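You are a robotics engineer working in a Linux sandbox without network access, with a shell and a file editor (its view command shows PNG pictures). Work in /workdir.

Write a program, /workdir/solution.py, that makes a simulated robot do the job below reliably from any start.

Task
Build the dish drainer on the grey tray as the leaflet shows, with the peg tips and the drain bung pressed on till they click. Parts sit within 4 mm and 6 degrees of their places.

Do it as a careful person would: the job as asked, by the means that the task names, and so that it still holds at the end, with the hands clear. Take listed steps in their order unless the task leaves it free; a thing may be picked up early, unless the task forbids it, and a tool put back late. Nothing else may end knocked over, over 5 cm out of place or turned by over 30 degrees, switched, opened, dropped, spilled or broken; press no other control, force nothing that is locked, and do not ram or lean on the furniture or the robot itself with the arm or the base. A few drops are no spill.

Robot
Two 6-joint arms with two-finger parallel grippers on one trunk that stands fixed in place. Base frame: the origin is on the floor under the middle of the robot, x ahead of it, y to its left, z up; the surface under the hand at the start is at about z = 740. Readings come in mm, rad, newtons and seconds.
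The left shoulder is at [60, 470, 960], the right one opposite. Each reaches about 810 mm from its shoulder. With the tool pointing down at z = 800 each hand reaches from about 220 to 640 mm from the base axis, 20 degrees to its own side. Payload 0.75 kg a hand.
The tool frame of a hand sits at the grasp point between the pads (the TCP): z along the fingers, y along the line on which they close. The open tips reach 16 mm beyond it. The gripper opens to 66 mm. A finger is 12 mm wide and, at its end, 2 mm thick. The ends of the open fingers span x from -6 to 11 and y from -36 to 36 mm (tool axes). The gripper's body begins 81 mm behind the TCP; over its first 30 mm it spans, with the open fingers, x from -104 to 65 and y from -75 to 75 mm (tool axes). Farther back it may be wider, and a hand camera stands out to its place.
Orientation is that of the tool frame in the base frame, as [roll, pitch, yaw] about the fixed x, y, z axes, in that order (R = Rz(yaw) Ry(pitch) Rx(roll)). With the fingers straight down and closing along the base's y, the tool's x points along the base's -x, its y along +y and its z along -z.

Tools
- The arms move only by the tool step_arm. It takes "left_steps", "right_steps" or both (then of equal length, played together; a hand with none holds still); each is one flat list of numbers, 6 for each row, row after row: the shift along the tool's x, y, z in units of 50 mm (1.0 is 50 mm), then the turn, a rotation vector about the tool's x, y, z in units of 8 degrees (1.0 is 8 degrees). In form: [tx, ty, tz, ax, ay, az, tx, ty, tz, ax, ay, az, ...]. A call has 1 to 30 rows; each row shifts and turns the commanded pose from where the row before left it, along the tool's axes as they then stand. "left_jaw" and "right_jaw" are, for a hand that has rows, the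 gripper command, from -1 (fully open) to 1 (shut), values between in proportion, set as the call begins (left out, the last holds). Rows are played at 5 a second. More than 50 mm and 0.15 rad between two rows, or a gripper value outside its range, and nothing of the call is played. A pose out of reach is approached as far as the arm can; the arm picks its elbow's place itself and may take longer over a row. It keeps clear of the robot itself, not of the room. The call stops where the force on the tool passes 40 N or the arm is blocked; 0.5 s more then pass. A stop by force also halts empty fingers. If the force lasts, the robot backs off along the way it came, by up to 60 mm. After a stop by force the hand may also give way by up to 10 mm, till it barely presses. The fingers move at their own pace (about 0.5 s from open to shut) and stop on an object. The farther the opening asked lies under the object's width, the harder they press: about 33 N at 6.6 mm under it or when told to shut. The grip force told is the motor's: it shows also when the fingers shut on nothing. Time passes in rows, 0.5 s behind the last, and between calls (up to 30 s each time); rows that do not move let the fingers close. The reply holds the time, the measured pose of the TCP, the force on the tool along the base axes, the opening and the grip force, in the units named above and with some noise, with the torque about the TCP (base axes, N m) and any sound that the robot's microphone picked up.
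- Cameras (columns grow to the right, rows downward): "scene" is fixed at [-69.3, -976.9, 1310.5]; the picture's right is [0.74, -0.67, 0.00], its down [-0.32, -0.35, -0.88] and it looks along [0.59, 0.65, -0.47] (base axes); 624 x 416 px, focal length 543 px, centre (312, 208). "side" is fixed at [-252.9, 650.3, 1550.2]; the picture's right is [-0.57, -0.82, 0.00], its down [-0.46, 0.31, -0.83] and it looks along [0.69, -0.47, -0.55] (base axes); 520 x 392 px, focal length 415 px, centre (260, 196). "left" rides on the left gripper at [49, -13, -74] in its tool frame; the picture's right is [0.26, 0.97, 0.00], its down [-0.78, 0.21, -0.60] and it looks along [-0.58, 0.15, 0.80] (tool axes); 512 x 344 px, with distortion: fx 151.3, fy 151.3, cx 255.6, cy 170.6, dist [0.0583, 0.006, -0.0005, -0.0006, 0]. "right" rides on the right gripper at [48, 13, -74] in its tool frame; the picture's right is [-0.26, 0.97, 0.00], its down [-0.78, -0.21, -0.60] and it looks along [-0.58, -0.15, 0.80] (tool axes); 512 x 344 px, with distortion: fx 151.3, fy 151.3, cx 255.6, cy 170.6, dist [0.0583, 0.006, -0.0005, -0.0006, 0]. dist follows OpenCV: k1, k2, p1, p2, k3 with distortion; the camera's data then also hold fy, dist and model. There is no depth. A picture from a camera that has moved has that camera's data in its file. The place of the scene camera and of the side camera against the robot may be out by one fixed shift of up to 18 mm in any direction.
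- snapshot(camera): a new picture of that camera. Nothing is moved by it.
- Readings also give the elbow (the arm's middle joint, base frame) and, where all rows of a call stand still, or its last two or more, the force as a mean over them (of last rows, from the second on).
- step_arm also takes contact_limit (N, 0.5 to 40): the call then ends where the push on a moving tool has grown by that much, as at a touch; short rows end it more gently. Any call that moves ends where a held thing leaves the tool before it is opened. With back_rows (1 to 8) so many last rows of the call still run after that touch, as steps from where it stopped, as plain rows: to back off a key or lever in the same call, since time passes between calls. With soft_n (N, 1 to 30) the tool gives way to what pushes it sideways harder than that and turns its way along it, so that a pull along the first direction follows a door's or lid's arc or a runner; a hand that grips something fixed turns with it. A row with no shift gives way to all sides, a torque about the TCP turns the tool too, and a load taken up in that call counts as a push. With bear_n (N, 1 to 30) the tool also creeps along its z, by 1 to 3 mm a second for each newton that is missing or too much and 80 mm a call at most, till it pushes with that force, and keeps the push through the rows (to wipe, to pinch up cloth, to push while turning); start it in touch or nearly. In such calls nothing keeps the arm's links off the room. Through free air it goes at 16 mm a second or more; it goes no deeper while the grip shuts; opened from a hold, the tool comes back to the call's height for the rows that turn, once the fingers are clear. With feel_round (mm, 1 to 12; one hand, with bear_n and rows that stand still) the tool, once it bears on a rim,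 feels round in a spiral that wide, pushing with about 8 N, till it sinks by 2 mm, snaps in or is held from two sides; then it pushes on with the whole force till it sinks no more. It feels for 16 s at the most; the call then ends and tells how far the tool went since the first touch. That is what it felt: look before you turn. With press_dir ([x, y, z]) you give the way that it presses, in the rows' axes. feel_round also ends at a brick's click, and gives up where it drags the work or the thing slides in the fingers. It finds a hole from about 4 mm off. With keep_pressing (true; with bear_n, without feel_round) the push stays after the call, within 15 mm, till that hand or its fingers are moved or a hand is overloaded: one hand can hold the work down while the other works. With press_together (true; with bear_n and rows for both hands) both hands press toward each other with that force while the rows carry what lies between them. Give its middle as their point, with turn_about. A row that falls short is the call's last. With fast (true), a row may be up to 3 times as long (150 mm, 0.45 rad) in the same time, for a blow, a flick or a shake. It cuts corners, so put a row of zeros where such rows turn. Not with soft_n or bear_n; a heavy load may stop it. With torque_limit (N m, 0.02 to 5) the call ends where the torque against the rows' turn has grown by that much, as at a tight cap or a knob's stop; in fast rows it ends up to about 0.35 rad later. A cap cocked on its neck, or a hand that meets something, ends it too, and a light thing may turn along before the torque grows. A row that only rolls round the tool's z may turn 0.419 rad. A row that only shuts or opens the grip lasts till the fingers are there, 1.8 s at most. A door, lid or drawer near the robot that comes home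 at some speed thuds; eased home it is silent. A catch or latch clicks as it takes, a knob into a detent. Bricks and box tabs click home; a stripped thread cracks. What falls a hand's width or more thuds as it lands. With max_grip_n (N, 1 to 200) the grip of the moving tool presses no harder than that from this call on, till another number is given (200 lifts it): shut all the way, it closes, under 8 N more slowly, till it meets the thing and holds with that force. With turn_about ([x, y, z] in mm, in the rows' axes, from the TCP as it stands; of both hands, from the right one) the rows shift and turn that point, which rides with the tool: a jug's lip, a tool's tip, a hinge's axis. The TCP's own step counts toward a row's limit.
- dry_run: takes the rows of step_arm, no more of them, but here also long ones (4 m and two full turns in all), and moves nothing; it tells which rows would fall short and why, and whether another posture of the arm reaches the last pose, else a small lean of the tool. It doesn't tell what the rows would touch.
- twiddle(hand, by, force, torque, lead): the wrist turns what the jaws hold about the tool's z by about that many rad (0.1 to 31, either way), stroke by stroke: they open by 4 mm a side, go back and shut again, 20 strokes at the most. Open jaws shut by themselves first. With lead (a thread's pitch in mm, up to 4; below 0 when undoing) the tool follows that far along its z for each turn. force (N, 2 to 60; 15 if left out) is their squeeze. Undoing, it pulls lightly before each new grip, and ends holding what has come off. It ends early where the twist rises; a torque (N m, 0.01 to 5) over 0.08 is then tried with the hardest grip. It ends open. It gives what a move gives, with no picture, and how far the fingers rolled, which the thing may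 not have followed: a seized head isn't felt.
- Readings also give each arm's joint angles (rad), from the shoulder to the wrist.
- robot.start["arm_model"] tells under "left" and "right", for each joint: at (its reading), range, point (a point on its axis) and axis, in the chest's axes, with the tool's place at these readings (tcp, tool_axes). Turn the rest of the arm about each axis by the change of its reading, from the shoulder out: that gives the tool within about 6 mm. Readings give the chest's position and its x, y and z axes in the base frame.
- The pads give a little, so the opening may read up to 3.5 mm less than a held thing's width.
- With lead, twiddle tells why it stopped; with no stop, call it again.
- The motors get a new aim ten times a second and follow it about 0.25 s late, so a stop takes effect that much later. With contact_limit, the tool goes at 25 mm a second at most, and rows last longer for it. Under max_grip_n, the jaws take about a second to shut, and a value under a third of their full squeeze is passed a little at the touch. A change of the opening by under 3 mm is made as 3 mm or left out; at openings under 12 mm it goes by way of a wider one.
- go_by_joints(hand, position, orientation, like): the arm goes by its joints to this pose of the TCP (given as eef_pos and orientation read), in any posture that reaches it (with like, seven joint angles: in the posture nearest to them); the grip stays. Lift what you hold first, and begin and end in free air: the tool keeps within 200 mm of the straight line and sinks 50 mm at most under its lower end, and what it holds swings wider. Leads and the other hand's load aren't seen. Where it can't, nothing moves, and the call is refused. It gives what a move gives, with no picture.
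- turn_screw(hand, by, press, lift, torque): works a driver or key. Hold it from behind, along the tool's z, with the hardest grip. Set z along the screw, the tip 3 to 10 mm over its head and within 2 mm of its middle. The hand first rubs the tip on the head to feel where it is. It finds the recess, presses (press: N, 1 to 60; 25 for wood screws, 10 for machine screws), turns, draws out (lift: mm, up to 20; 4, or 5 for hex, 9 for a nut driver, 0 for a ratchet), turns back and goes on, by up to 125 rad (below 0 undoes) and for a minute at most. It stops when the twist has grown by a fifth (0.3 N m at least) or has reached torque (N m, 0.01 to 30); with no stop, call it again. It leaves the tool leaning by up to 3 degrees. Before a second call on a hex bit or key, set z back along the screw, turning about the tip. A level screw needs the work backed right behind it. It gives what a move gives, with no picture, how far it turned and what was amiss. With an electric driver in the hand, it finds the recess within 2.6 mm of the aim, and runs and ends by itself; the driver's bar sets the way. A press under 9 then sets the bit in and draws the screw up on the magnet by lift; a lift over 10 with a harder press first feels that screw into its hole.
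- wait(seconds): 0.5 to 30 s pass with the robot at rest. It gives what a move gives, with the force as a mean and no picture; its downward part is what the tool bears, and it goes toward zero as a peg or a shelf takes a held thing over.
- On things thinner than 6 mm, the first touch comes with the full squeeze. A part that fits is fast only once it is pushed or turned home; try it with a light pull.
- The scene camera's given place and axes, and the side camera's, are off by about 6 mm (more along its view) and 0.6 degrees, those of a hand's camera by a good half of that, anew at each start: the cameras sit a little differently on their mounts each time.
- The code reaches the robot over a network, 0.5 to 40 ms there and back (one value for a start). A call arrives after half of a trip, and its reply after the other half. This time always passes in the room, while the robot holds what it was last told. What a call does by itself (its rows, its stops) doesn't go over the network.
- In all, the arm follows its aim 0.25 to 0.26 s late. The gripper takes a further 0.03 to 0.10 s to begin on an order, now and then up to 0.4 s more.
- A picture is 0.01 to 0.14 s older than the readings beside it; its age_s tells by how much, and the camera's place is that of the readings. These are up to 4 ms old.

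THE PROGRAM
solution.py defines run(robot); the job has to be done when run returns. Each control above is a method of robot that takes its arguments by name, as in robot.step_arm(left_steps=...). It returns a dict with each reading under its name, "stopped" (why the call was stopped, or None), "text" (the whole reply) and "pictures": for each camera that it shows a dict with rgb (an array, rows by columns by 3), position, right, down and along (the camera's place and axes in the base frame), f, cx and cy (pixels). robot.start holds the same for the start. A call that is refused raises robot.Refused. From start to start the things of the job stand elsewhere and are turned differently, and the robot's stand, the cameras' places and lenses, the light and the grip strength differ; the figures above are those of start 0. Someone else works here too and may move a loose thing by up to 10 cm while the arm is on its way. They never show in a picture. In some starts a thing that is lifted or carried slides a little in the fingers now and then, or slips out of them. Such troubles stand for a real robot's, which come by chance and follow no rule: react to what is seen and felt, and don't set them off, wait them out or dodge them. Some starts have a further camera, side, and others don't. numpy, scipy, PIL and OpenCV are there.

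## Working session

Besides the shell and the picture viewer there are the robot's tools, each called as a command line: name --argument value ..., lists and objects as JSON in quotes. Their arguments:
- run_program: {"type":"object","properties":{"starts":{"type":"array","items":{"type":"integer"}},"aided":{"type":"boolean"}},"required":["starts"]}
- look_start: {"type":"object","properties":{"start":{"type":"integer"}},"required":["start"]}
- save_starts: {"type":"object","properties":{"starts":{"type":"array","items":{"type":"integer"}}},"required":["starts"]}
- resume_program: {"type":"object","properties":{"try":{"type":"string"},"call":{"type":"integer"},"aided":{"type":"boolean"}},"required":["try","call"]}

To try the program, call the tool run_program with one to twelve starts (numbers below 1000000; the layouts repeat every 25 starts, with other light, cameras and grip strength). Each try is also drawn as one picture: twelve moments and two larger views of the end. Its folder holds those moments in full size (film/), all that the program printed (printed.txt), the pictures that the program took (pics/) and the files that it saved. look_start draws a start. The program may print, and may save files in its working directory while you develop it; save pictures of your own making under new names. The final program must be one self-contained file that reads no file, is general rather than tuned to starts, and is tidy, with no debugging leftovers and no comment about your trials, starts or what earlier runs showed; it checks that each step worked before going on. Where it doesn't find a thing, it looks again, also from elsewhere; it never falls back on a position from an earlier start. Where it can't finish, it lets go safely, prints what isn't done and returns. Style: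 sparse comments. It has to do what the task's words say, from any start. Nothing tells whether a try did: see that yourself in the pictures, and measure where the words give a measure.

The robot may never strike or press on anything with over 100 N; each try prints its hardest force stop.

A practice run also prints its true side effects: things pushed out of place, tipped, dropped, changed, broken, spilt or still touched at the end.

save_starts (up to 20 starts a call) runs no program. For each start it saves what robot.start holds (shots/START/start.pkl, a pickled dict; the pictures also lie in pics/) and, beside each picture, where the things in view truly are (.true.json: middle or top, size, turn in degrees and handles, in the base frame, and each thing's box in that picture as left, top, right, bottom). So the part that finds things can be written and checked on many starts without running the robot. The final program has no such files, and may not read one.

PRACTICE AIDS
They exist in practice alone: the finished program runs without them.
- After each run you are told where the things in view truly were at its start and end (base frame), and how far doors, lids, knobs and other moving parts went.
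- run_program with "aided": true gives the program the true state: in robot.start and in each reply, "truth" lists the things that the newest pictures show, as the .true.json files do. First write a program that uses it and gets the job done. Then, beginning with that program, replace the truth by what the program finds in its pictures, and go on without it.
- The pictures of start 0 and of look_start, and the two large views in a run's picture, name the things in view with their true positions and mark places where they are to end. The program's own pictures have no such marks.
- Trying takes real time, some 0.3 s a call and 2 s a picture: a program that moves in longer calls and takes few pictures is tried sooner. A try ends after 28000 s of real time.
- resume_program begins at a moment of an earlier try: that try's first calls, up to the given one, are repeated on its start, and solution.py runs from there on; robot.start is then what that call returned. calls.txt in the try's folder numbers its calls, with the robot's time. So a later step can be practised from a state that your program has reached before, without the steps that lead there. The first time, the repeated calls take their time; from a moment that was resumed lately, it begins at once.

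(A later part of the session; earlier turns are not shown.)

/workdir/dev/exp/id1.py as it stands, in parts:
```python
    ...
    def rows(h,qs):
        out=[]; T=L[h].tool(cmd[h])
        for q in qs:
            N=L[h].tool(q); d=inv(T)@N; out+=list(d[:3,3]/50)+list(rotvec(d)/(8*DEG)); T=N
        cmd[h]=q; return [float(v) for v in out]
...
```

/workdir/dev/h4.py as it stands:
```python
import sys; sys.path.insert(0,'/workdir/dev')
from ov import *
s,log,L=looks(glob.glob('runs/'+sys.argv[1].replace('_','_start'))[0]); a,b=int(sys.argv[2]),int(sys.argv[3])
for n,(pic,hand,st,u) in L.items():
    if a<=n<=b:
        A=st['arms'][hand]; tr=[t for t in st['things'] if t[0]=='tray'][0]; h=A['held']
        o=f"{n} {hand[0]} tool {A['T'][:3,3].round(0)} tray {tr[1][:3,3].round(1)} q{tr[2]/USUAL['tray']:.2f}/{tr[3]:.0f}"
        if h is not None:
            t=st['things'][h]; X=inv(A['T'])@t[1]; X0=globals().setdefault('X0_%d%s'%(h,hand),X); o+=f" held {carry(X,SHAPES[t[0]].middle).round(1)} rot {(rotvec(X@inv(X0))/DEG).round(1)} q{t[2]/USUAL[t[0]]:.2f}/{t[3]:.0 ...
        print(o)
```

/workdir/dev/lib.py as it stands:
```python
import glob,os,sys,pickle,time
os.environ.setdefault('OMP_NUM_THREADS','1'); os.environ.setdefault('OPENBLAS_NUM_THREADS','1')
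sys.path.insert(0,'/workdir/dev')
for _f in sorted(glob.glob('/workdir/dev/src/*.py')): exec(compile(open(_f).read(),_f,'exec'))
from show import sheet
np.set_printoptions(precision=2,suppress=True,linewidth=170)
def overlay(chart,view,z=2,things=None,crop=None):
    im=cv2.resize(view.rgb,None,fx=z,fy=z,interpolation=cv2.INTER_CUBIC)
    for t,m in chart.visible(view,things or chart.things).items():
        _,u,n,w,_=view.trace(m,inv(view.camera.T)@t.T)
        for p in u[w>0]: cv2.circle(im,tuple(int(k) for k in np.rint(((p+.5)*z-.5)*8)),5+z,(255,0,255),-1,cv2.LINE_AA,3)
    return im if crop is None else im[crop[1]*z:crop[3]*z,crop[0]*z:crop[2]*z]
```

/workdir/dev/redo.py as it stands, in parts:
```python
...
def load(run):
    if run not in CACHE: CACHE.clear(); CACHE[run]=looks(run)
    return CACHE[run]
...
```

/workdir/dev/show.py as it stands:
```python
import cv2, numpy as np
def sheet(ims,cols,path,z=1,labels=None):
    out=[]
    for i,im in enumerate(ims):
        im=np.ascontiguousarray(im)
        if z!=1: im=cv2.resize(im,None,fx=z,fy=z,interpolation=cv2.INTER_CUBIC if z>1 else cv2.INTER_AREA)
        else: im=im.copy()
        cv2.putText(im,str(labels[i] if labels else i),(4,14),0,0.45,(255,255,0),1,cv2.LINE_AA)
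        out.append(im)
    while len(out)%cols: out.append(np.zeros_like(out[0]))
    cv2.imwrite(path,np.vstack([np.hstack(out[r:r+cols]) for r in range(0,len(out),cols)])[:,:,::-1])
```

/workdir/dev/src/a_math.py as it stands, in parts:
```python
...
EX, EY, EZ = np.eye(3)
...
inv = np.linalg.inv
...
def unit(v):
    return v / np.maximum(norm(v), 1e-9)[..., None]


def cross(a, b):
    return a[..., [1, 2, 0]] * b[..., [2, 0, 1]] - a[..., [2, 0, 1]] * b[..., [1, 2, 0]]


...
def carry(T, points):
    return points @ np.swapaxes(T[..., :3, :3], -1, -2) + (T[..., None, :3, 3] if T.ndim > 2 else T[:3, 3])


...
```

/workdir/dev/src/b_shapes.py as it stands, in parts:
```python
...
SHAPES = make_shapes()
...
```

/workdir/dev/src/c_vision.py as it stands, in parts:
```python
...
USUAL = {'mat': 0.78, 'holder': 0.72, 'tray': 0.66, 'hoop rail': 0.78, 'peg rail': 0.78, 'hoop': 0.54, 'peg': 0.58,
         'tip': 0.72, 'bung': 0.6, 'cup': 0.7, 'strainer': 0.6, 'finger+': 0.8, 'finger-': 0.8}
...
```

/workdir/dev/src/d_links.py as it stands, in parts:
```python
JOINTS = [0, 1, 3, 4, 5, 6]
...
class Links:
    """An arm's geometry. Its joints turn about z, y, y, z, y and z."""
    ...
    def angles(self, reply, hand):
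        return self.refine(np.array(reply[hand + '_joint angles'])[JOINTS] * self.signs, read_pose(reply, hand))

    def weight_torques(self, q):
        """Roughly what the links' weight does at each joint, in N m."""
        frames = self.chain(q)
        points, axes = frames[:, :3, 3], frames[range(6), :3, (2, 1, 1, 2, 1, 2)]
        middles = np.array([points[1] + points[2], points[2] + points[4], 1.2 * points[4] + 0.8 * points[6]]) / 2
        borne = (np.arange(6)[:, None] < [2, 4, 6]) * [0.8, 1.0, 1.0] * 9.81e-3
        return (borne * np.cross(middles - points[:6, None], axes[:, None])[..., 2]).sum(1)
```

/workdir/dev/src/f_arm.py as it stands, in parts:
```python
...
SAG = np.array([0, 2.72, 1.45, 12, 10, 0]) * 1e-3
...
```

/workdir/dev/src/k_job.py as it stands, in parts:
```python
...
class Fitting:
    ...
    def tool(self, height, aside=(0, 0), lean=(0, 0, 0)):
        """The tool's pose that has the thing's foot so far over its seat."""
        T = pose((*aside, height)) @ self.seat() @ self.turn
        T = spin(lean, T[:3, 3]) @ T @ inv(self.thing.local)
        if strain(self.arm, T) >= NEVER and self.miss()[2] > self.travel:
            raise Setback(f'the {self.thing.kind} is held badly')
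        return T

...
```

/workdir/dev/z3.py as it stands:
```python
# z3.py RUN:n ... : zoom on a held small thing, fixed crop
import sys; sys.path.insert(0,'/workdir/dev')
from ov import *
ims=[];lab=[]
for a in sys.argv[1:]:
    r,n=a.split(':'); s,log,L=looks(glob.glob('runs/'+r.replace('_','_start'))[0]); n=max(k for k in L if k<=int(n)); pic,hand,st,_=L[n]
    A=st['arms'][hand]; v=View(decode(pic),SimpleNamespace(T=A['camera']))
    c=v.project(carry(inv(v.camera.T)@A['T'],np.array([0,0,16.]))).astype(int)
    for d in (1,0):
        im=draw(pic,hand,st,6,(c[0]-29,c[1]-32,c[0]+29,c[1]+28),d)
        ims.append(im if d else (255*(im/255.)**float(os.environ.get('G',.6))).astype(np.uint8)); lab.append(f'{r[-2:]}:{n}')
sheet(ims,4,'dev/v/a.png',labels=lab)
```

View /workdir/dev/v/a.png

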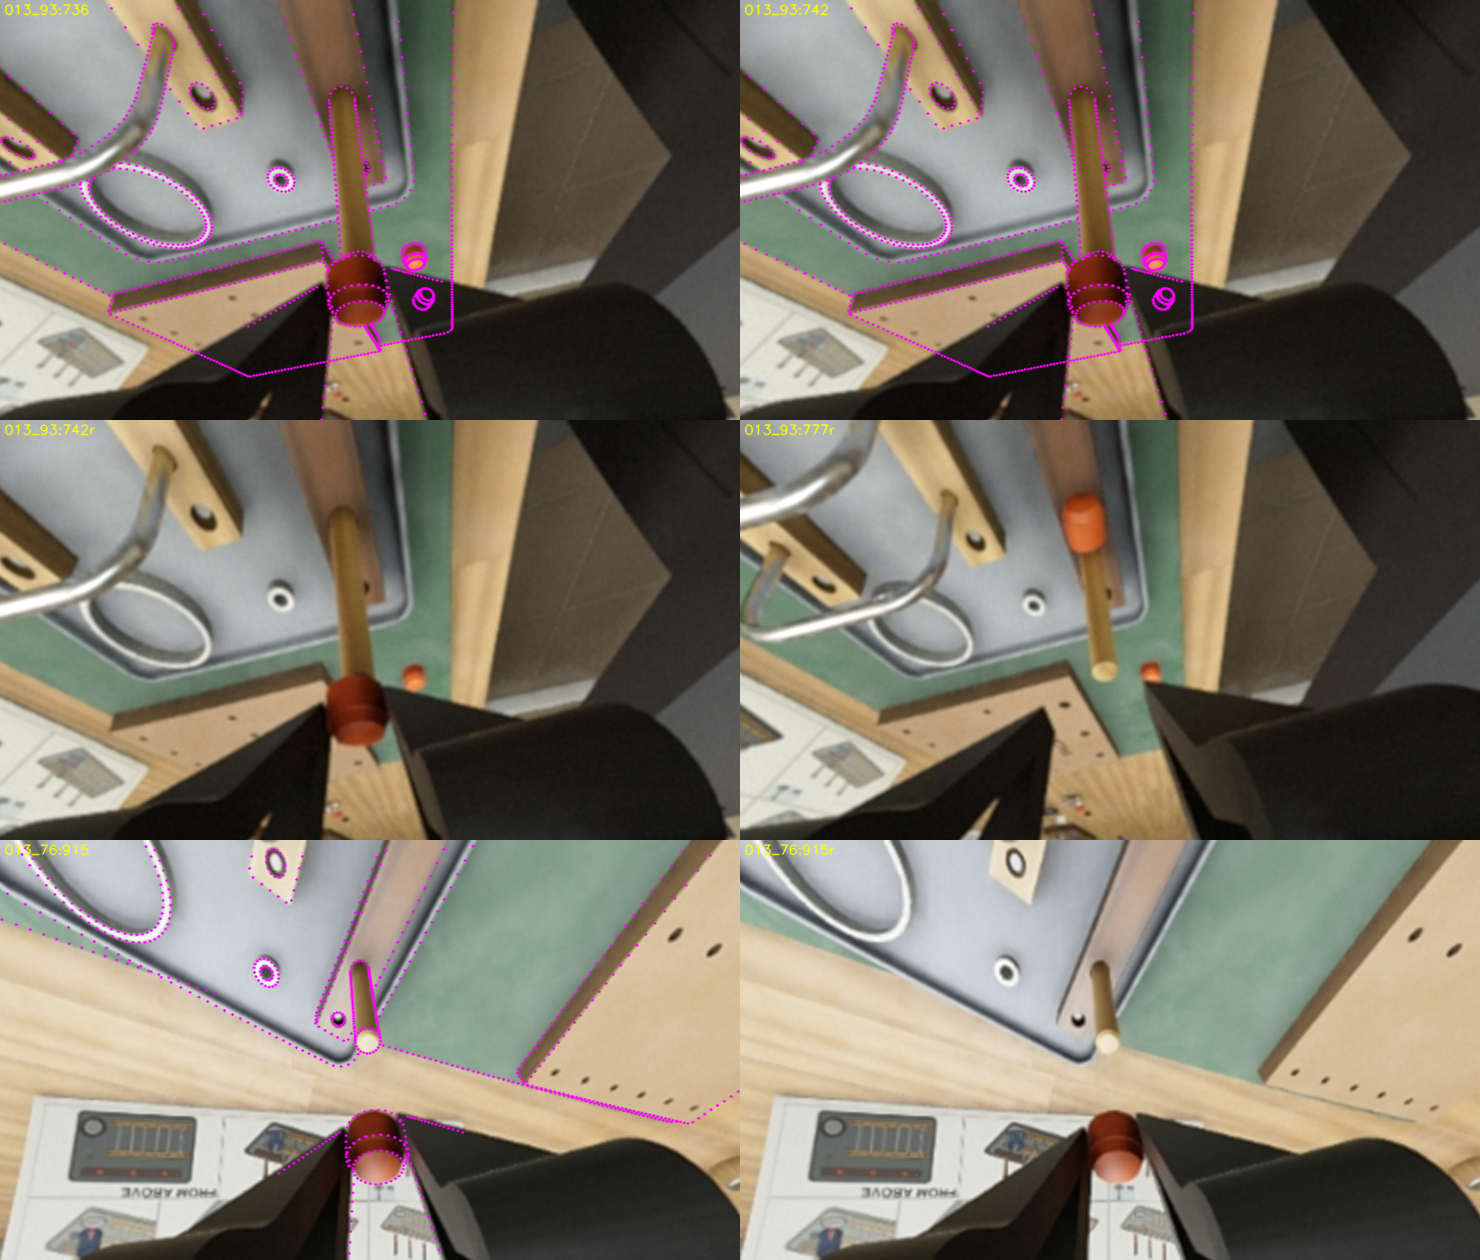

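```bash
cd /workdir; G=0.7 python dev/z3.py 013_93:724 013_93:729 013_93:731 013_93:736 013_76:908 013_76:912 013_76:915 013_76:920; python dev/h4.py 013_76 899 930
```

```text
899 l tool [393. -88. 842.] tray [ 477.8 -207.2  749.5] q0.94/65
903 r tool [360.  -1. 866.] tray [ 477.7 -207.3  749.5] q0.00/0
905 r tool [359.  -3. 811.] tray [ 477.7 -207.3  749.5] q0.00/0
907 r tool [360.   8. 780.] tray [ 477.7 -207.3  749.5] q0.00/0
912 r tool [361.  14. 801.] tray [ 477.7 -207.3  749.5] q0.00/0 held [ 1.9 -0.  10.1] rot [0. 0. 0.] q0.29/53
914 r tool [ 571. -148.  955.] tray [ 477.6 -207.   749.5] q1.21/140 held [-1.9 -0.6 11. ] rot [-0.9  0.6  0.1] q0.84/48
916 r tool [ 570. -147.  903.] tray [ 477.4 -206.9  749.5] q1.22/146 held [-2.3 -0.8 11.8] rot [-1.1  0.7  0.1] q0.89/48
919 r tool [ 569. -148.  894.] tray [ 477.3 -206.9  749.5] q1.19/148 held [-2.5 -0.9 12. ] rot [-0.8  0.8  0. ] q1.13/50
926 r tool [ 569. -148.  895.] tray [ 477.2 -206.7  749.5] q1.21/146 held [-2.4 -0.9 12.1] rot [-0.4  0.9 -0.1] q1.08/53
```

View /workdir/dev/v/a.png

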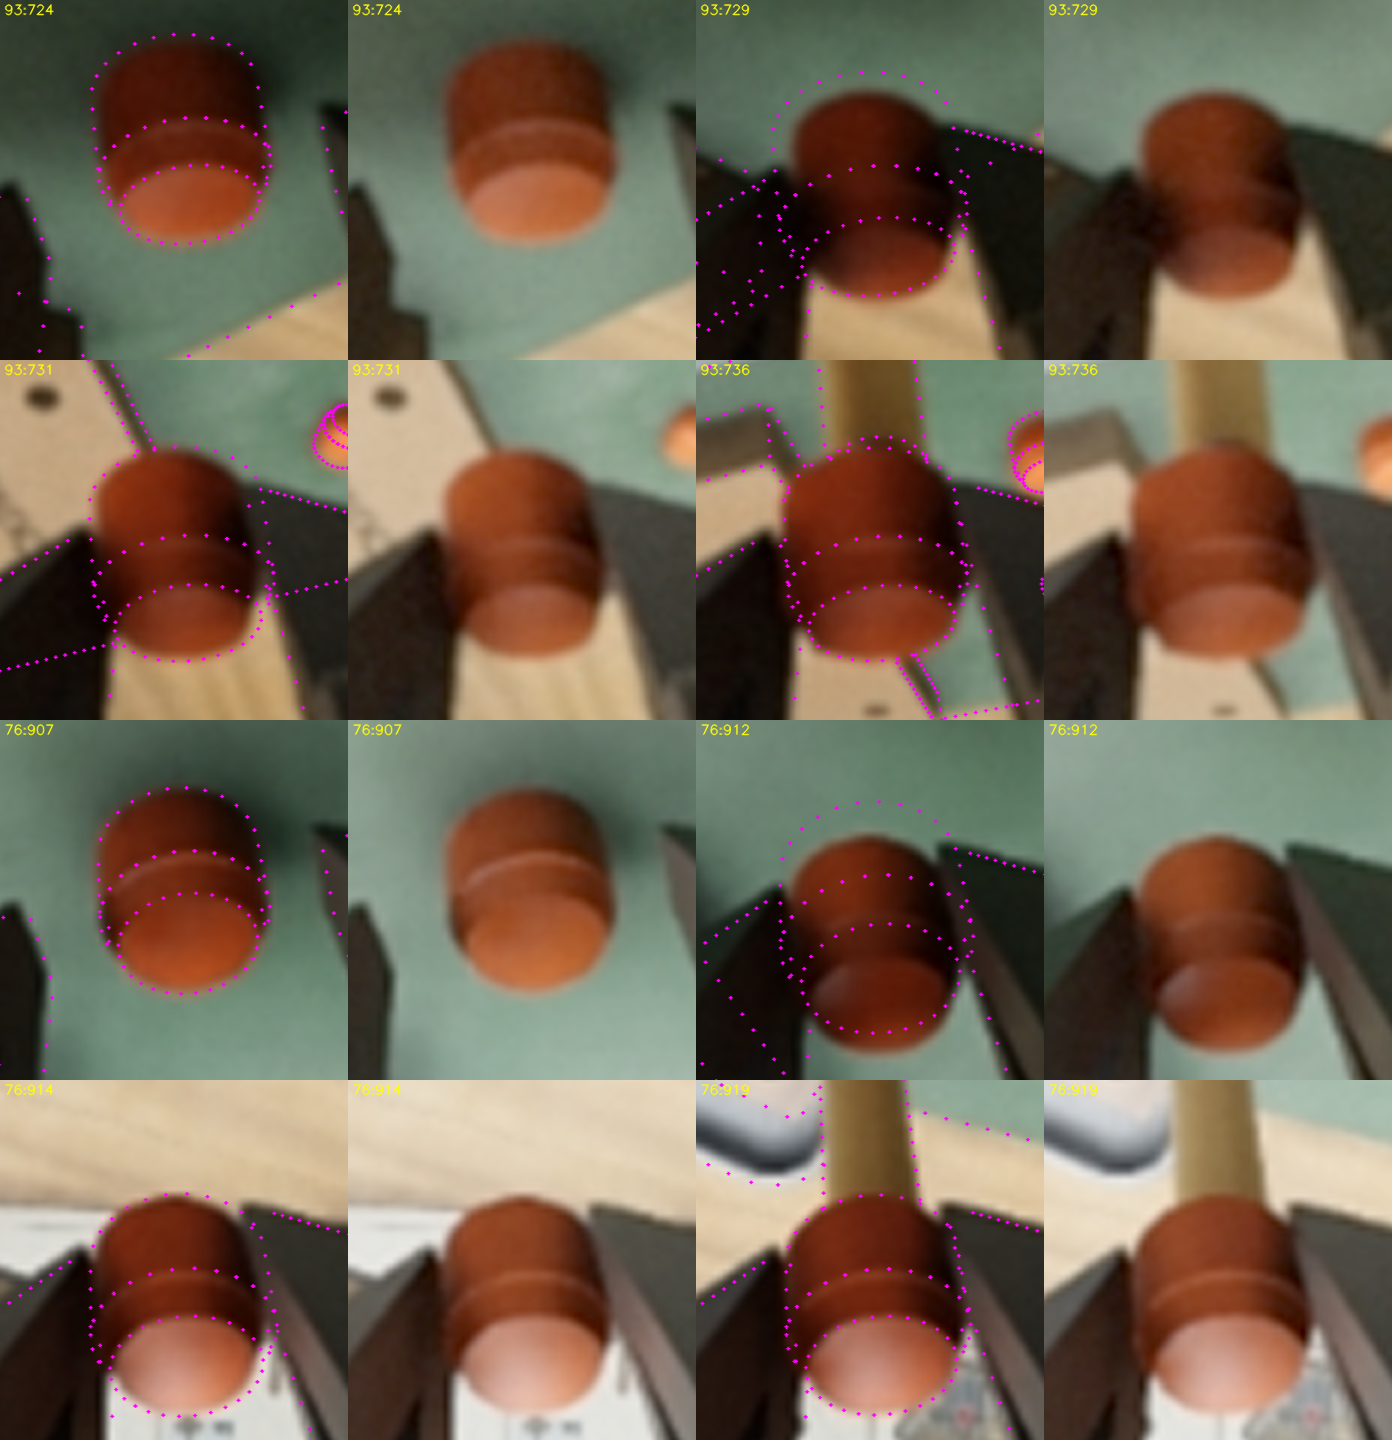

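```bash
cd /workdir; cat > dev/h10.py <<'E'
# in-hand pose at the grasp (from the last look before) against later looks
import sys; sys.path.insert(0,'/workdir/dev')
from lib import *
kinds=sys.argv[1].split(',')
for run in sys.argv[2:]:
    s,log=pickle.load(open(run+'/log.pkl','rb')); LK={h:Links(s,h) for h in('left','right')}
    last=None; shut=None; rows=[]; cur=None; lastlook={}
    for l in log:
        if l[0]=='call' and l[2]=='step_arm':
            for h in LK:
                if l[3].get(h+'_jaw')==1.0 and lastlook.get(h) and lastlook[h]['arms'][h]['held'] is None: shut=(h,l,lastlook[h],prev)
        if l[0]=='call' and 'left_width' in l[4]: prev=l[4]
        if l[0]=='note' and l[2]=='plan': g=l[4]['passing']['grip'] if 'passing' in l[4] else None; g0=l[4]['grip']
        if l[0]=='note' and l[2]=='look':
            h=l[3]; st=l[4]; A=st['arms'][h]; i=A['held']
            if i is not None and st['things'][i][0] in kinds:
                X=inv(A['T'])@st['things'][i][1]
                if shut and shut[0]==h:
                    _,c,old,pv=shut; T=LK[h].tool(LK[h].angles(c[4],h)+old['arms'][h]['bias']); T0=LK[h].tool(LK[h].angles(pv,h)+old['arms'][h]['bias'])
                    cur=dict(n=l[1],kind=st['things'][i][0],h=h,P=inv(T)@old['things'][i][1],X=[],cam=(inv(A['T'])@A['camera'])[:3,3],mv=(inv(T0)@T)[:3,3],w=c[4][h+'_width'],air=old['arms']['left' if h=='right' else 'right']['held']==i); rows.append(cur); shut=None
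                if cur and cur['h']==h and not cur.get('end'): cur['X'].append((X,st['things'][i][2]/USUAL[st['things'][i][0]]))
            lastlook[h]=st
        if l[0]=='note' and l[2]=='down' and cur: cur['end']=1
    for r in rows:
        p=np.array([0,0,11.]); q=carry(inv(r['P']),p); ray=unit(p-r['cam']); perp=unit(np.cross(EY,ray)); o=''
        for X,qq in (r['X'][0],r['X'][-1]):
            d=carry(X,q)-p; ax=X[:3,2]; a0=r['P'][:3,2]
            o+=f" | perp {d@perp:5.1f} ray {d@ray:5.1f} y {d[1]:4.1f} piv {np.degrees(np.arctan2(np.cross(a0,ax)[1],a0@ax)):5.1f} q{qq:.2f}"
        print(run[-2:],r['n'],r['kind'],r['h'][0],'air' if r['air'] else '   ','w',r['w'],'ax',carry(r['P'],SHAPES[r['kind']].middle).round(1),'mv',r['mv'].round(1),o)
E
python dev/h10.py tip,bung runs/013_start*
```

```text
76 912 tip r     w 17.2 ax [ 1.9  0.8 10.1] mv [-2.  -0.9  0.6]  | perp   0.0 ray   0.1 y -0.8 piv  -0.3 q0.29 | perp  -2.8 ray   4.0 y -1.7 piv   0.5 q1.13
76 964 tip r     w 17.0 ax [ 2.3 -3.2 11.1] mv [-1.5  3.7  0.8]  | perp  -2.4 ray   2.1 y  3.0 piv  -0.4 q0.79 | perp  -2.2 ray   3.8 y  2.4 piv   0.0 q1.08
76 1058 tip l     w 17.2 ax [ 2.8  1.7 10.8] mv [ 0.1 -0.9  1.8]  | perp  -1.2 ray   2.9 y -1.7 piv   0.9 q0.93 | perp  -1.3 ray   4.1 y -2.0 piv  -0.5 q1.02
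76 1143 tip r     w 16.8 ax [ 2.6 -2.6 13. ] mv [-1.3  2.2  0.5]  | perp  -0.1 ray   0.2 y  2.5 piv   0.0 q0.59 | perp  -0.1 ray   0.2 y  1.7 piv   0.1 q0.98
79 604 tip r     w 16.9 ax [ 2.6 -0.4  9.5] mv [-2.3 -0.1  0.7]  | perp   0.5 ray   0.3 y -0.1 piv   0.0 q0.77 | perp   0.7 ray   2.2 y  0.2 piv   0.1 q0.84
79 639 tip r     w 17.6 ax [ 2.1 -1.   9.3] mv [-1.3  1.2  1.3]  | perp   1.1 ray   0.4 y  0.8 piv  -0.4 q0.78 | perp   1.1 ray   0.6 y  0.8 piv  -0.3 q0.86
79 687 tip l     w 17.4 ax [-2.2  1.2  8.3] mv [ 1.3 -1.1  2.4]  | perp  -1.0 ray   0.3 y -1.3 piv  -0.8 q0.82 | perp  -1.1 ray   0.9 y -1.4 piv  -1.1 q0.91
79 737 tip r     w 16.8 ax [-3.6 -2.1 12. ] mv [-0.2  1.   0.8]  | perp   1.6 ray  -0.8 y  1.8 piv   0.6 q0.67 | perp   1.8 ray  -1.0 y  1.9 piv   1.1 q0.87
79 768 bung r     w 18.8 ax [ 0.2 -0.2  9.5] mv [0.3 0.3 3.3]  | perp  -0.0 ray   0.7 y  0.4 piv  -0.9 q0.82 | perp   0.1 ray   0.3 y  0.5 piv  -0.8 q0.71
79 792 bung r     w 18.8 ax [ 1.2 -2.2  8.1] mv [0.1 1.5 2.3]  | perp   0.7 ray   2.0 y  1.7 piv  -2.7 q0.83 | perp   0.8 ray   1.6 y  1.8 piv  -2.4 q0.91
85 598 tip r     w 18.0 ax [ 2.2  2.2 10.1] mv [-2.2 -2.3  1.3]  | perp  -0.6 ray   2.4 y -3.1 piv  -1.6 q0.78 | perp  -0.6 ray   3.0 y -3.1 piv  -1.3 q0.84
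85 640 tip r     w 16.8 ax [-0.9 -1.4  8.4] mv [1.  1.  2.4]  | perp  -0.3 ray   0.4 y  1.2 piv   0.4 q0.83 | perp  -0.3 ray   0.7 y  1.0 piv  -0.1 q0.99
85 676 tip r     w 17.2 ax [0.4 1.4 7.8] mv [-0.3 -1.2  3.5]  | perp  -1.1 ray   0.5 y -2.2 piv  -0.7 q0.84 | perp  -1.1 ray   0.8 y -2.1 piv  -0.5 q1.08
85 711 bung r     w 19.2 ax [-1.  -0.9  9.2] mv [2.4 0.7 1.4]  | perp   0.9 ray   0.5 y  1.2 piv   0.8 q0.65 | perp   0.9 ray   1.4 y  0.2 piv  -1.9 q1.19
85 809 bung r     w 11.2 ax [-3.2 -0.  18. ] mv [ 0.5 -0.5  2.4]  | perp  -0.0 ray  -0.1 y -0.2 piv   0.4 q0.65 | perp  -0.3 ray   2.0 y -0.2 piv   2.5 q1.08
92 547 tip r     w 17.5 ax [ 0.8  1.9 10.9] mv [-0.7 -1.5  0.6]  | perp   0.0 ray   2.0 y -2.9 piv  -1.0 q0.73 | perp  -0.0 ray   2.7 y -3.0 piv  -1.7 q0.93
92 605 tip l     w 17.5 ax [0.2 0.6 9.3] mv [ 0.3 -0.5  2.2]  | perp   0.5 ray   1.2 y -0.3 piv   4.1 q0.88 | perp   0.2 ray   1.2 y  0.1 piv   2.7 q0.85
92 631 tip r     w 17.5 ax [ 2.1  1.5 10.7] mv [-1.5 -1.3  0.9]  | perp  -0.8 ray   0.5 y -2.0 piv  -0.2 q0.74 | perp  -0.7 ray   0.9 y -2.1 piv   0.3 q0.84
92 665 tip r     w 17.1 ax [ 0.5 -0.2 10.9] mv [-0.6  0.6  0.6]  | perp  -0.6 ray   2.0 y -0.2 piv   0.9 q0.74 | perp  -0.4 ray   1.8 y -0.4 piv   1.6 q0.98
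92 702 bung r     w 9.1 ax [-0.5 -0.  19.9] mv [-1.5 -0.1  0.5]  | perp   0.1 ray  -0.0 y  0.2 piv  -0.1 q0.59 | perp   1.1 ray   0.7 y -0.1 piv  -1.2 q1.05
93 532 tip l     w 17.3 ax [ 4.  -1.1 11.9] mv [-1.5  1.1  4.3]  | perp  -0.3 ray   0.2 y  1.4 piv  -0.2 q0.84 | perp  -0.0 ray   0.9 y  1.8 piv  -0.7 q1.04
93 657 tip l     w 17.2 ax [-2.9 -0.1 10.1] mv [2.4 0.2 1.1]  | perp   0.1 ray  -0.0 y  0.2 piv   0.2 q0.41 | perp   2.5 ray  -3.7 y  0.8 piv   0.3 q0.80
93 729 tip r     w 17.2 ax [ 1.8  0.7 12.7] mv [-1.6 -0.9  0.8]  | perp  -0.0 ray   0.1 y -0.7 piv   0.0 q0.39 | perp  -1.0 ray   4.6 y -1.1 piv  -1.2 q0.98
93 802 tip r     w 17.2 ax [ 2.9  0.5 10. ] mv [-3.1 -0.6  0.7]  | perp  -1.5 ray   1.2 y -1.0 piv  -0.8 q0.67 | perp  -1.2 ray   1.0 y -0.8 piv   1.9 q0.93
93 836 tip r     w 17.3 ax [-1.8  0.2  8.8] mv [ 0.8 -0.5  1.5]  | perp  -1.2 ray   0.6 y -0.2 piv  -1.2 q0.94 | perp  -1.2 ray   1.1 y -0.3 piv  -1.7 q0.95
96 588 tip r     w 16.8 ax [-2.4  0.4 10.3] mv [ 0.8 -1.2  1.1]  | perp   2.0 ray  -0.0 y -1.2 piv   2.2 q0.88 | perp   2.1 ray   0.4 y -1.2 piv   2.3 q1.04
96 626 tip r     w 17.1 ax [-1.9  0.2 10.3] mv [ 1.2 -0.4  0.9]  | perp   1.1 ray  -0.5 y -0.5 piv   0.2 q0.79 | perp   1.1 ray  -0.4 y -0.5 piv   0.4 q0.89
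96 705 tip l     w 16.8 ax [-0.8 -1.3  9.7] mv [0.8 0.7 1.6]  | perp  -0.7 ray   0.6 y  1.2 piv  -1.8 q0.75 | perp  -0.8 ray   1.3 y  1.3 piv  -2.4 q0.76
96 731 tip r     w 18.0 ax [-1.6  0.1 10.1] mv [ 1.5 -0.3  1.1]  | perp   1.2 ray   0.5 y -0.9 piv   0.7 q0.92 | perp   1.2 ray   1.1 y -1.0 piv   0.9 q1.09
96 761 bung r     w 11.3 ax [-2.2 -1.  18.5] mv [1.3 0.1 2. ]  | perp   0.9 ray   0.8 y  1.0 piv  -2.7 q0.82 | perp   0.9 ray   1.0 y  0.9 piv  -2.4 q0.88
98 705 tip r     w 17.0 ax [-0.8  3.1  7.5] mv [ 1.7 -2.1  3.8]  | perp  -0.2 ray   0.9 y -2.5 piv  -0.7 q0.85 | perp  -0.1 ray   1.0 y -2.3 piv  -0.3 q0.85
98 741 tip r     w 17.2 ax [ 2.1 -0.1 10.7] mv [-2.2  0.2  0.3]  | perp   0.5 ray   0.5 y  0.3 piv  -0.6 q0.83 | perp   0.4 ray   1.3 y  0.6 piv  -0.5 q0.94
98 773 tip r     w 17.2 ax [ 0.4 -0.   9.9] mv [-0.3  0.1  1.6]  | perp  -2.3 ray   2.1 y  0.7 piv   1.3 q0.91 | perp  -2.6 ray   2.4 y  0.6 piv  -0.3 q0.89
98 805 bung r     w 9.2 ax [-3.4  0.8 19.6] mv [ 1.3 -0.9  1. ]  | perp   0.7 ray   2.2 y -0.9 piv  -8.7 q0.88 | perp   0.8 ray   2.7 y -0.7 piv -11.1 q1.08
98 829 bung r     w 10.0 ax [-0.4  0.7 19. ] mv [ 0.7 -0.4  1.7]  | perp  -0.0 ray   0.1 y -0.8 piv  -0.1 q0.54 | perp   0.4 ray   0.1 y -0.4 piv  -3.3 q1.15
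98 916 bung r     w 9.2 ax [-1.4 -0.9 19. ] mv [1.2 0.5 1.8]  | perp  -0.0 ray  -0.1 y  0.8 piv   0.2 q0.54 | perp   1.3 ray   0.6 y  1.5 piv  -4.5 q1.14
98 1019 bung r     w 9.5 ax [-0.7  0.3 19.6] mv [ 0.5 -0.9  0.8]  | perp   0.0 ray   0.1 y -0.3 piv  -0.0 q0.56 | perp   1.4 ray   1.1 y  0.6 piv  -4.8 q1.19
98 1123 bung r     w 10.5 ax [-1.1 -1.2 19. ] mv [1.1 1.2 1.8]  | perp   0.1 ray  -0.1 y  1.2 piv   1.0 q0.71 | perp   1.1 ray   0.4 y  1.5 piv  -4.1 q1.08
```

```bash
cd /workdir; cat > dev/h11.py <<'E'
import sys; sys.path.insert(0,'/workdir/dev')
from lib import *
np.set_printoptions(precision=1)
rows=[]
for run in sys.argv[1:]:
    s,log=pickle.load(open(run+'/log.pkl','rb')); LK={h:Links(s,h) for h in('left','right')}
    C=[l for l in log if l[0]=='call' and 'left_width' in l[4]]
    for a0,a,b in zip(C,C[1:],C[2:]):
        if a[2]=='go_by_joints' and b[2]=='step_arm':
            h=a[3]['hand']
            if b[3].get(h+'_jaw')==1.0 and a[4][h+'_width']>b[4][h+'_width']+4:
                L=LK[h]; aim=np.array(a[3]['like'])[JOINTS]*L.signs; qa,qb=L.angles(a[4],h),L.angles(b[4],h); q0=L.angles(a0[4],h)
                rows.append((b[3]['max_grip_n'],b[4]['time']-a[4]['time'],(qb-qa)*1e3,(aim-qa-(-SAG*L.weight_torques(qa)))*1e3,(qa-q0)*1e3,(inv(L.tool(qa))@L.tool(qb))[:3,3],a[4]['time']-a0[4]['time'],b[4][h+'_width']))
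for r in [r for r in rows if r[0]<100][:16]+[r for r in rows if r[0]>100][:10]: print(r[0],f'{r[1]:.1f} {r[6]:.1f} w{r[7]}','dq',r[2],'left',r[3],'mv',r[5])
for nm,R in (('light',[r for r in rows if r[0]<100]),('hard',[r for r in rows if r[0]>100])):
    dq,lf=np.array([r[2] for r in R]),np.array([r[3] for r in R]); print(nm,len(R),'share',((dq*lf).sum(0)/(lf*lf).sum(0)*100).round(),'sd',dq.std(0),'mv',np.mean([r[5] for r in R],0),np.std([r[5] for r in R],0))
E
python dev/h11.py runs/013_start*
```

```text
6 2.0 0.7 w17.2 dq [ 1.1  4.7 -8.8 -1.2 -0.9  8.5] left [  2.9  23.2 -11.3   0.9  -1.8   5.1] mv [-2.  -1.   0.6]
6 1.9 0.8 w17.0 dq [ 5.2  4.3 -8.3  4.2  2.7 -4.6] left [  3.2  27.2 -11.5  -2.8   7.6   0.1] mv [-1.6  3.7  0.9]
6 1.6 0.7 w17.2 dq [-2.1  1.2  6.3 -7.6 -4.2  3.2] left [-2.4 19.9  8.1 -6.9 -6.3  3.6] mv [ 0.  -0.9  1.8]
6 2.3 0.8 w16.8 dq [-2.3  2.6 -4.6  0.8 -6.8  0.7] left [-3.2 17.1 -6.2  1.  -6.6 -0.1] mv [-1.4  2.1  0.5]
6 1.9 0.8 w16.9 dq [ 0.   4.  -6.4 11.  -0.8 -6.5] left [  0.3  20.4 -10.1   7.5  -0.1  -3.4] mv [-2.3 -0.2  0.7]
6 1.7 0.8 w17.6 dq [ 3.   4.4 -5.5 -0.2 -0.2  6.9] left [ 3.4 22.8 -7.9 -0.8 -1.3  4.1] mv [-1.3  1.2  1.3]
6 2.2 0.8 w17.4 dq [-1.9  6.   0.9 -3.6 -1.4 -4.7] left [ 3.5 19.5  4.5  2.2 -1.2 -4.4] mv [ 1.4 -1.   2.4]
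6 2.2 0.8 w16.8 dq [-0.8  3.8 -7.3  2.2  8.1  2.9] left [ -1.5  23.6 -13.    9.1   9.1  -3.7] mv [-0.2  1.1  0.8]
7 2.1 0.7 w18.8 dq [ 3.   7.   4.2  4.4 -6.  -2.3] left [ 2.6 18.6  8.3  5.6 -6.9 -4.7] mv [0.4 0.4 3.3]
7 1.9 0.8 w18.8 dq [ 1.4  6.1  3.2  3.9 -0.9 -2.5] left [ 1.1 17.8  9.2  7.4 -5.9 -7.2] mv [0.  1.5 2.3]
9 1.5 0.8 w55.2 dq [ 0.1  5.1 -8.1 -5.2 -0.8 10.4] left [ -0.7  21.6 -10.9  -1.4  -1.1   6.5] mv [-1.9 -0.8  0.8]
6 1.8 0.7 w18.0 dq [  2.2   4.5  -4.8   1.7 -11.8  -1.5] left [ 3.4 21.2 -9.   0.4 -7.5  1.3] mv [-2.1 -2.2  1.3]
6 2.2 0.8 w16.8 dq [ 0.5  1.4  6.8  2.8 -8.   0.1] left [ 2.  20.3 11.4  2.3 -8.2  0.7] mv [1.  0.6 2.5]
6 1.9 0.8 w17.2 dq [-1.7  5.8  1.3 -0.9 -4.5  3. ] left [-2.4 26.4  3.8 -4.5 -0.5  4.1] mv [-0.8 -1.3  3.4]
7 2.2 0.7 w19.2 dq [ 3.2  2.3  3.7 -5.8 -0.7  8.8] left [ 2.3 17.3  8.3  0.4 -2.3 -3.5] mv [2.5 0.5 1.4]
7 1.9 0.8 w11.2 dq [-0.2  2.5  4.5 -2.3 -5.4 -2. ] left [ 3.3 21.7  8.7 -2.2 -5.3 -1.1] mv [ 0.5 -0.9  2.4]
200 0.9 0.8 w21.0 dq [ 1.7  3.9 -1.6 -4.2  1.1  8.5] left [ 3.5 21.3  3.1 -2.9  0.6  4.2] mv [0.3 0.1 1.3]
200 0.9 0.8 w21.0 dq [-0.6  0.3  2.1 -2.9 -2.1  1.4] left [-3.  19.4  6.7 -2.4 -4.9 -3.9] mv [ 0.4 -0.8  0.6]
200 0.9 0.8 w25.5 dq [-0.5  2.6 -1.  -2.9 -0.2 -0.4] left [-2.6 19.4  5.2 -4.  -3.5 -1.8] mv [ 0.2 -0.6  0.9]
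200 0.9 0.8 w5.2 dq [-1.6  1.9 -2.1  7.7 -1.4 -1. ] left [ -3.4  25.4 -11.7   2.   -2.   -5.8] mv [-0.5 -0.1  0.5]
200 0.9 0.8 w3.2 dq [ 1.3  2.3 -2.8  0.2 -7.2  4.9] left [ 3.6 19.2 -6.6  2.1 -6.5  5. ] mv [ 0.4 -1.5  0.8]
200 1.0 0.8 w4.5 dq [ 1.2  5.  -8.1  0.1  0.5  3.9] left [  3.9  26.1 -13.5  -2.7   1.6   7.6] mv [-1.3 -0.6  1. ]
200 0.9 0.8 w4.5 dq [ 2.8  2.8 -3.4  5.4  0.2 -8.8] left [  2.6  22.1 -10.4   3.4  -2.5  -5.8] mv [-0.9  0.7  1.6]
200 1.0 0.7 w4.8 dq [ 0.2  1.3  0.3  3.3  1.5 -8.6] left [ 3.7 19.6  7.1  2.5 -7.5 -1.6] mv [0.  0.3 0.5]
200 0.9 0.8 w4.5 dq [ 0.3  2.4 -3.3 -0.4  2.  -0.5] left [  2.   19.8 -10.1   1.8  -0.4  -2.7] mv [-0.4 -0.1  0.4]
200 1.0 0.7 w4.5 dq [ 0.1  6.  -6.1  1.2  1.6 -1.7] left [  2.2  22.8 -11.9   1.1  -0.9  -0.8] mv [-0.1 -1.3  0.8]
light 42 share [63. 19. 63. 73. 61. 86.] sd [2.2 1.7 6.  5.2 3.9 6.2] mv [-0.2 -0.1  1.5] [1.4 1.1 0.9]
hard 148 share [39. 11. 37. 65. 42. 64.] sd [1.5 1.5 3.7 4.3 3.1 5.3] mv [-0.1  0.1  0.8] [0.7 0.7 0.4]
```

```bash
cd /workdir; sed -i 's/p=np.array(\[0,0,11.\])/p=np.array([0,0,11. if r["kind"] in SNAPPING else 8])/' dev/h10.py; python dev/h10.py hoop runs/013_start87 runs/013_start98 runs/013_start76 runs/013_start93| cut -c1-175 | sed 's/ax \[[^]]*\]//'
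```

```text
87 156 hoop r     w 4.4  mv [ 0.2 -1.3  0.7]  | perp  -1.9 ray   0.4 y -0.2 piv  -0.2 q1.15 | perp  -2.0 ray   0.6 y -0.3 piv  -0.2 q1.12
87 186 hoop r     w 4.4  mv [-0.3  0.   0.5]  | perp  -0.7 ray  -0.6 y  0.5 piv  -0.1 q1.21 | perp  -0.5 ray  -0.2 y  0.5 piv   0.1 q1.18
87 221 hoop r     w 4.4  mv [0.2 0.1 0.5]  | perp  -0.7 ray  -0.8 y  0.4 piv  -0.1 q1.23 | perp  -0.7 ray  -0.9 y  0.5 piv  -0.1 q1.21
87 258 hoop r     w 4.4  mv [0.5 0.9 0.1]  | perp   1.0 ray   0.4 y  2.9 piv  -0.1 q1.12 | perp   0.9 ray   0.3 y  3.1 piv  -0.0 q1.12
87 289 hoop r     w 4.4  mv [0.7 1.2 0.1]  | perp   1.3 ray   0.6 y  2.5 piv   0.0 q1.13 | perp   1.2 ray   0.5 y  2.7 piv   0.1 q1.18
87 318 hoop l     w 4.4  mv [0.1 0.1 0.8]  | perp  -0.1 ray   0.1 y  0.7 piv  -0.6 q1.20 | perp  -0.6 ray   0.2 y  1.0 piv  -0.1 q1.22
87 348 hoop r air w 4.4  mv [-0.1 -0.8  1.2]  | perp   1.8 ray   2.0 y  0.1 piv  -1.1 q1.20 | perp   0.8 ray   2.3 y  0.5 piv  -0.1 q1.11
87 511 hoop l air w 4.7  mv [0.8 2.6 0.4]  | perp  -2.1 ray  -0.4 y  1.8 piv  -6.5 q1.02 | perp  -2.3 ray  -0.3 y  1.8 piv  -6.1 q0.86
87 527 hoop r air w 4.7  mv [-0.4 -1.3  0.6]  | perp   0.2 ray   2.4 y  0.4 piv  -0.8 q1.19 | perp   0.2 ray   2.4 y  0.4 piv  -0.8 q1.19
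98 176 hoop l     w 4.5  mv [0.  0.1 0.7]  | perp   0.4 ray   0.2 y  0.0 piv  -0.3 q1.01 | perp   0.6 ray   0.5 y  0.1 piv  -0.3 q0.85
98 193 hoop r air w 4.5  mv [0.5 0.2 0.7]  | perp  -0.3 ray  -0.3 y  0.5 piv   0.1 q1.16 | perp   1.1 ray  -0.3 y  0.6 piv  -0.4 q1.20
98 259 hoop l     w 4.5  mv [0.6 0.2 0.9]  | perp   2.2 ray  -0.0 y  0.7 piv  -0.7 q1.17 | perp   2.1 ray  -0.5 y  0.6 piv   0.7 q1.12
98 294 hoop r air w 4.5  mv [0.5 0.3 0.8]  | perp  -0.1 ray   0.1 y  1.0 piv   0.1 q1.14 | perp   1.2 ray   0.6 y  1.0 piv  -0.4 q1.18
98 326 hoop l     w 5.0  mv [1.  1.  1.3]  | perp   0.1 ray   0.4 y  1.4 piv   0.1 q0.99 | perp  -1.3 ray   1.0 y  1.5 piv -12.2 q0.99
98 342 hoop r air w 4.5  mv [-1.1 -0.7  1.6]  | perp  -0.0 ray   1.1 y  0.8 piv   0.2 q1.20 | perp   0.0 ray   1.2 y  1.0 piv   0.3 q1.02
98 364 hoop l air w 5.0  mv [0.3 0.4 0.9]  | perp  -0.0 ray  -0.9 y  0.3 piv  -0.4 q0.95 | perp   0.2 ray  -0.9 y  0.4 piv  -0.6 q1.24
98 378 hoop r air w 4.5  mv [-0.7 -1.1  0.6]  | perp   0.7 ray   1.6 y  0.1 piv  -0.7 q1.02 | perp   0.5 ray   1.3 y  0.6 piv   0.1 q1.17
98 415 hoop l     w 5.0  mv [0.6 0.2 0.4]  | perp   0.4 ray   0.1 y  1.0 piv   0.1 q0.91 | perp  -0.9 ray   0.8 y  1.0 piv  -9.7 q1.06
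98 435 hoop r air w 4.5  mv [-0.3  0.1  0.4]  | perp   0.1 ray   0.6 y  0.3 piv   0.6 q1.15 | perp   0.0 ray  -0.0 y  0.7 piv   0.5 q1.21
98 468 hoop l     w 5.0  mv [0.6 0.1 1.1]  | perp   1.7 ray   1.1 y  0.4 piv   0.8 q1.20 | perp   1.4 ray   1.6 y  0.3 piv   0.5 q1.05
98 483 hoop r air w 4.5  mv [-0.9  0.3  1.1]  | perp  -1.1 ray   0.5 y  1.4 piv   0.6 q1.13 | perp  -1.2 ray  -0.1 y  1.7 piv   0.7 q1.22
98 520 hoop l     w 5.0  mv [1.3 1.6 0.6]  | perp   1.0 ray   3.4 y  1.4 piv   2.8 q0.75 | perp   2.0 ray   1.5 y  1.7 piv   1.9 q1.05
98 535 hoop r air w 4.5  mv [-0.8  0.6  0.5]  | perp  -0.5 ray   0.6 y  1.0 piv   0.8 q1.16 | perp  -0.6 ray  -0.2 y  1.3 piv   0.5 q1.23
76 161 hoop l     w 5.2  mv [-0.5 -0.1  0.5]  | perp  -0.4 ray   1.1 y -0.7 piv  -1.9 q1.21 | perp  -0.6 ray   1.4 y -0.6 piv  -0.9 q0.97
76 177 hoop r air w 3.2  mv [ 0.2 -1.5  0.8]  | perp   0.5 ray   1.6 y -1.6 piv  -2.9 q0.89 | perp   1.5 ray   1.1 y -1.7 piv  -2.6 q0.93
76 267 hoop l     w 4.5  mv [-1.3 -0.7  1. ]  | perp  -0.2 ray   0.0 y -1.1 piv  -0.8 q1.20 | perp  -0.3 ray   0.2 y -1.1 piv  -0.8 q0.99
76 282 hoop r air w 4.5  mv [-1.   0.8  1.6]  | perp   0.1 ray   0.7 y  0.5 piv  -0.2 q0.52 | perp  -2.4 ray   3.2 y -0.0 piv -10.4 q0.62
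76 416 hoop r     w 4.8  mv [0.1 0.3 0.5]  | perp  -1.4 ray   4.1 y -0.8 piv  -6.1 q1.21 | perp  -0.9 ray   4.8 y -1.0 piv  -6.8 q1.06
76 433 hoop l air w 4.5  mv [-0.4 -0.1  0.4]  | perp   0.3 ray   1.2 y  0.1 piv  -3.3 q1.02 | perp   0.4 ray   2.0 y  0.2 piv  -2.8 q1.00
76 447 hoop r air w 4.5  mv [-0.2 -1.2  0.8]  | perp   0.2 ray  -0.6 y -1.4 piv  -0.6 q1.12 | perp   0.2 ray   0.7 y -1.7 piv  -0.6 q1.06
76 508 hoop l     w 4.5  mv [-0.8  0.2  1.6]  | perp  -0.4 ray   0.3 y -0.2 piv  -0.7 q1.16 | perp  -0.6 ray   0.5 y -0.1 piv  -0.6 q0.95
76 524 hoop r air w 4.5  mv [-0.8 -0.1  1. ]  | perp  -1.8 ray   1.8 y -0.6 piv   0.1 q1.16 | perp  -1.6 ray   2.3 y -0.9 piv   0.2 q1.12
76 554 hoop l     w 4.5  mv [-1.1  0.   0.7]  | perp  -0.4 ray   0.3 y -0.3 piv  -0.4 q1.15 | perp  -0.3 ray   0.5 y -0.3 piv  -0.4 q0.91
76 570 hoop r air w 4.8  mv [-1.   0.7  1.3]  | perp  -3.4 ray   0.4 y  0.6 piv  -0.5 q1.07 | perp  -3.4 ray   0.8 y  0.4 piv  -0.5 q1.02
76 584 hoop l air w 4.5  mv [-0.5  0.   1.3]  | perp  -0.3 ray   0.2 y  0.5 piv   0.1 q0.86 | perp  -3.0 ray   1.1 y  0.5 piv  -3.6 q1.02
76 598 hoop r air w 4.8  mv [0.5 0.2 1. ]  | perp  -1.1 ray   1.5 y  0.3 piv   0.2 q1.16 | perp  -0.9 ray   1.8 y -0.0 piv   0.2 q1.08
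76 636 hoop l     w 4.5  mv [-0.7 -0.4  0.5]  | perp  -0.5 ray   0.2 y -0.5 piv  -0.6 q1.18 | perp  -0.5 ray   0.4 y -0.4 piv  -0.7 q0.93
76 652 hoop r air w 4.8  mv [-1.   0.6  1.7]  | perp  -3.3 ray   0.4 y  0.4 piv  -0.9 q1.09 | perp  -3.4 ray  -1.1 y  0.4 piv  -1.5 q0.91
76 666 hoop l air w 5.2  mv [-1.3 -0.2  0.5]  | perp  -1.2 ray   1.5 y  0.5 piv  -0.3 q1.03 | perp  -0.3 ray   2.6 y  0.7 piv   0.0 q0.92
76 680 hoop r air w 4.5  mv [ 1.4 -0.9  0.5]  | perp  -0.8 ray   2.0 y -1.2 piv  -0.3 q1.17 | perp  -0.8 ray   1.7 y -1.2 piv  -0.2 q1.10
76 754 hoop l     w 4.5  mv [-0.9 -0.6  1.1]  | perp  -0.8 ray   0.5 y -0.7 piv  -1.4 q1.14 | perp  -1.8 ray   0.6 y -0.6 piv  -0.0 q1.08
76 771 hoop r air w 4.8  mv [-0.3 -0.8  0.2]  | perp  -0.8 ray   1.6 y -0.7 piv  -0.1 q1.08 | perp  -0.6 ray   2.0 y -1.1 piv   0.2 q1.07
93 172 hoop r     w 4.6  mv [-0.2  0.8  0.4]  | perp  -0.5 ray  -0.6 y  0.3 piv  -0.1 q1.04 | perp  -0.2 ray  -0.1 y  0.4 piv   0.1 q0.97
93 205 hoop r     w 4.6  mv [0.4 0.5 0.5]  | perp  -0.0 ray  -0.9 y  0.4 piv  -0.0 q1.00 | perp   0.8 ray  -0.2 y  0.5 piv   0.0 q1.00
93 240 hoop r     w 4.6  mv [0.  1.6 0.5]  | perp   0.2 ray  -0.3 y  1.5 piv  -0.2 q1.01 | perp  -0.4 ray  -0.6 y  1.7 piv  -0.1 q0.77
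93 269 hoop l     w 5.2  mv [-0.2 -0.4  0.8]  | perp  -0.2 ray   0.4 y -0.6 piv  -1.4 q1.12 | perp  -0.8 ray   1.8 y -0.8 piv  -1.1 q1.23
93 282 hoop r air w 4.6  mv [0.1 0.1 0.5]  | perp   0.0 ray   0.0 y  1.0 piv   0.0 q0.84 | perp  -1.3 ray  -2.1 y  1.3 piv  -0.0 q0.91
93 319 hoop l     w 4.9  mv [0.5 1.  0.4]  | perp   0.3 ray  -0.1 y  1.5 piv   0.3 q1.19 | perp   0.3 ray   0.2 y  1.6 piv   0.4 q0.97
93 333 hoop r air w 4.6  mv [-1.  -0.6  0.5]  | perp   0.0 ray   1.0 y -0.1 piv   1.2 q0.99 | perp   1.4 ray   2.0 y -0.4 piv   2.2 q0.95
93 370 hoop l     w 4.9  mv [0.8 1.  0.9]  | perp  -0.1 ray   0.9 y  0.7 piv  -0.0 q0.90 | perp  -0.2 ray   0.9 y  0.6 piv   0.2 q0.85
93 384 hoop r air w 4.6  mv [-1.1  0.2  0.9]  | perp   0.0 ray   0.2 y  1.0 piv  -0.1 q1.04 | perp   0.5 ray   0.5 y  0.9 piv  -0.0 q0.97
```

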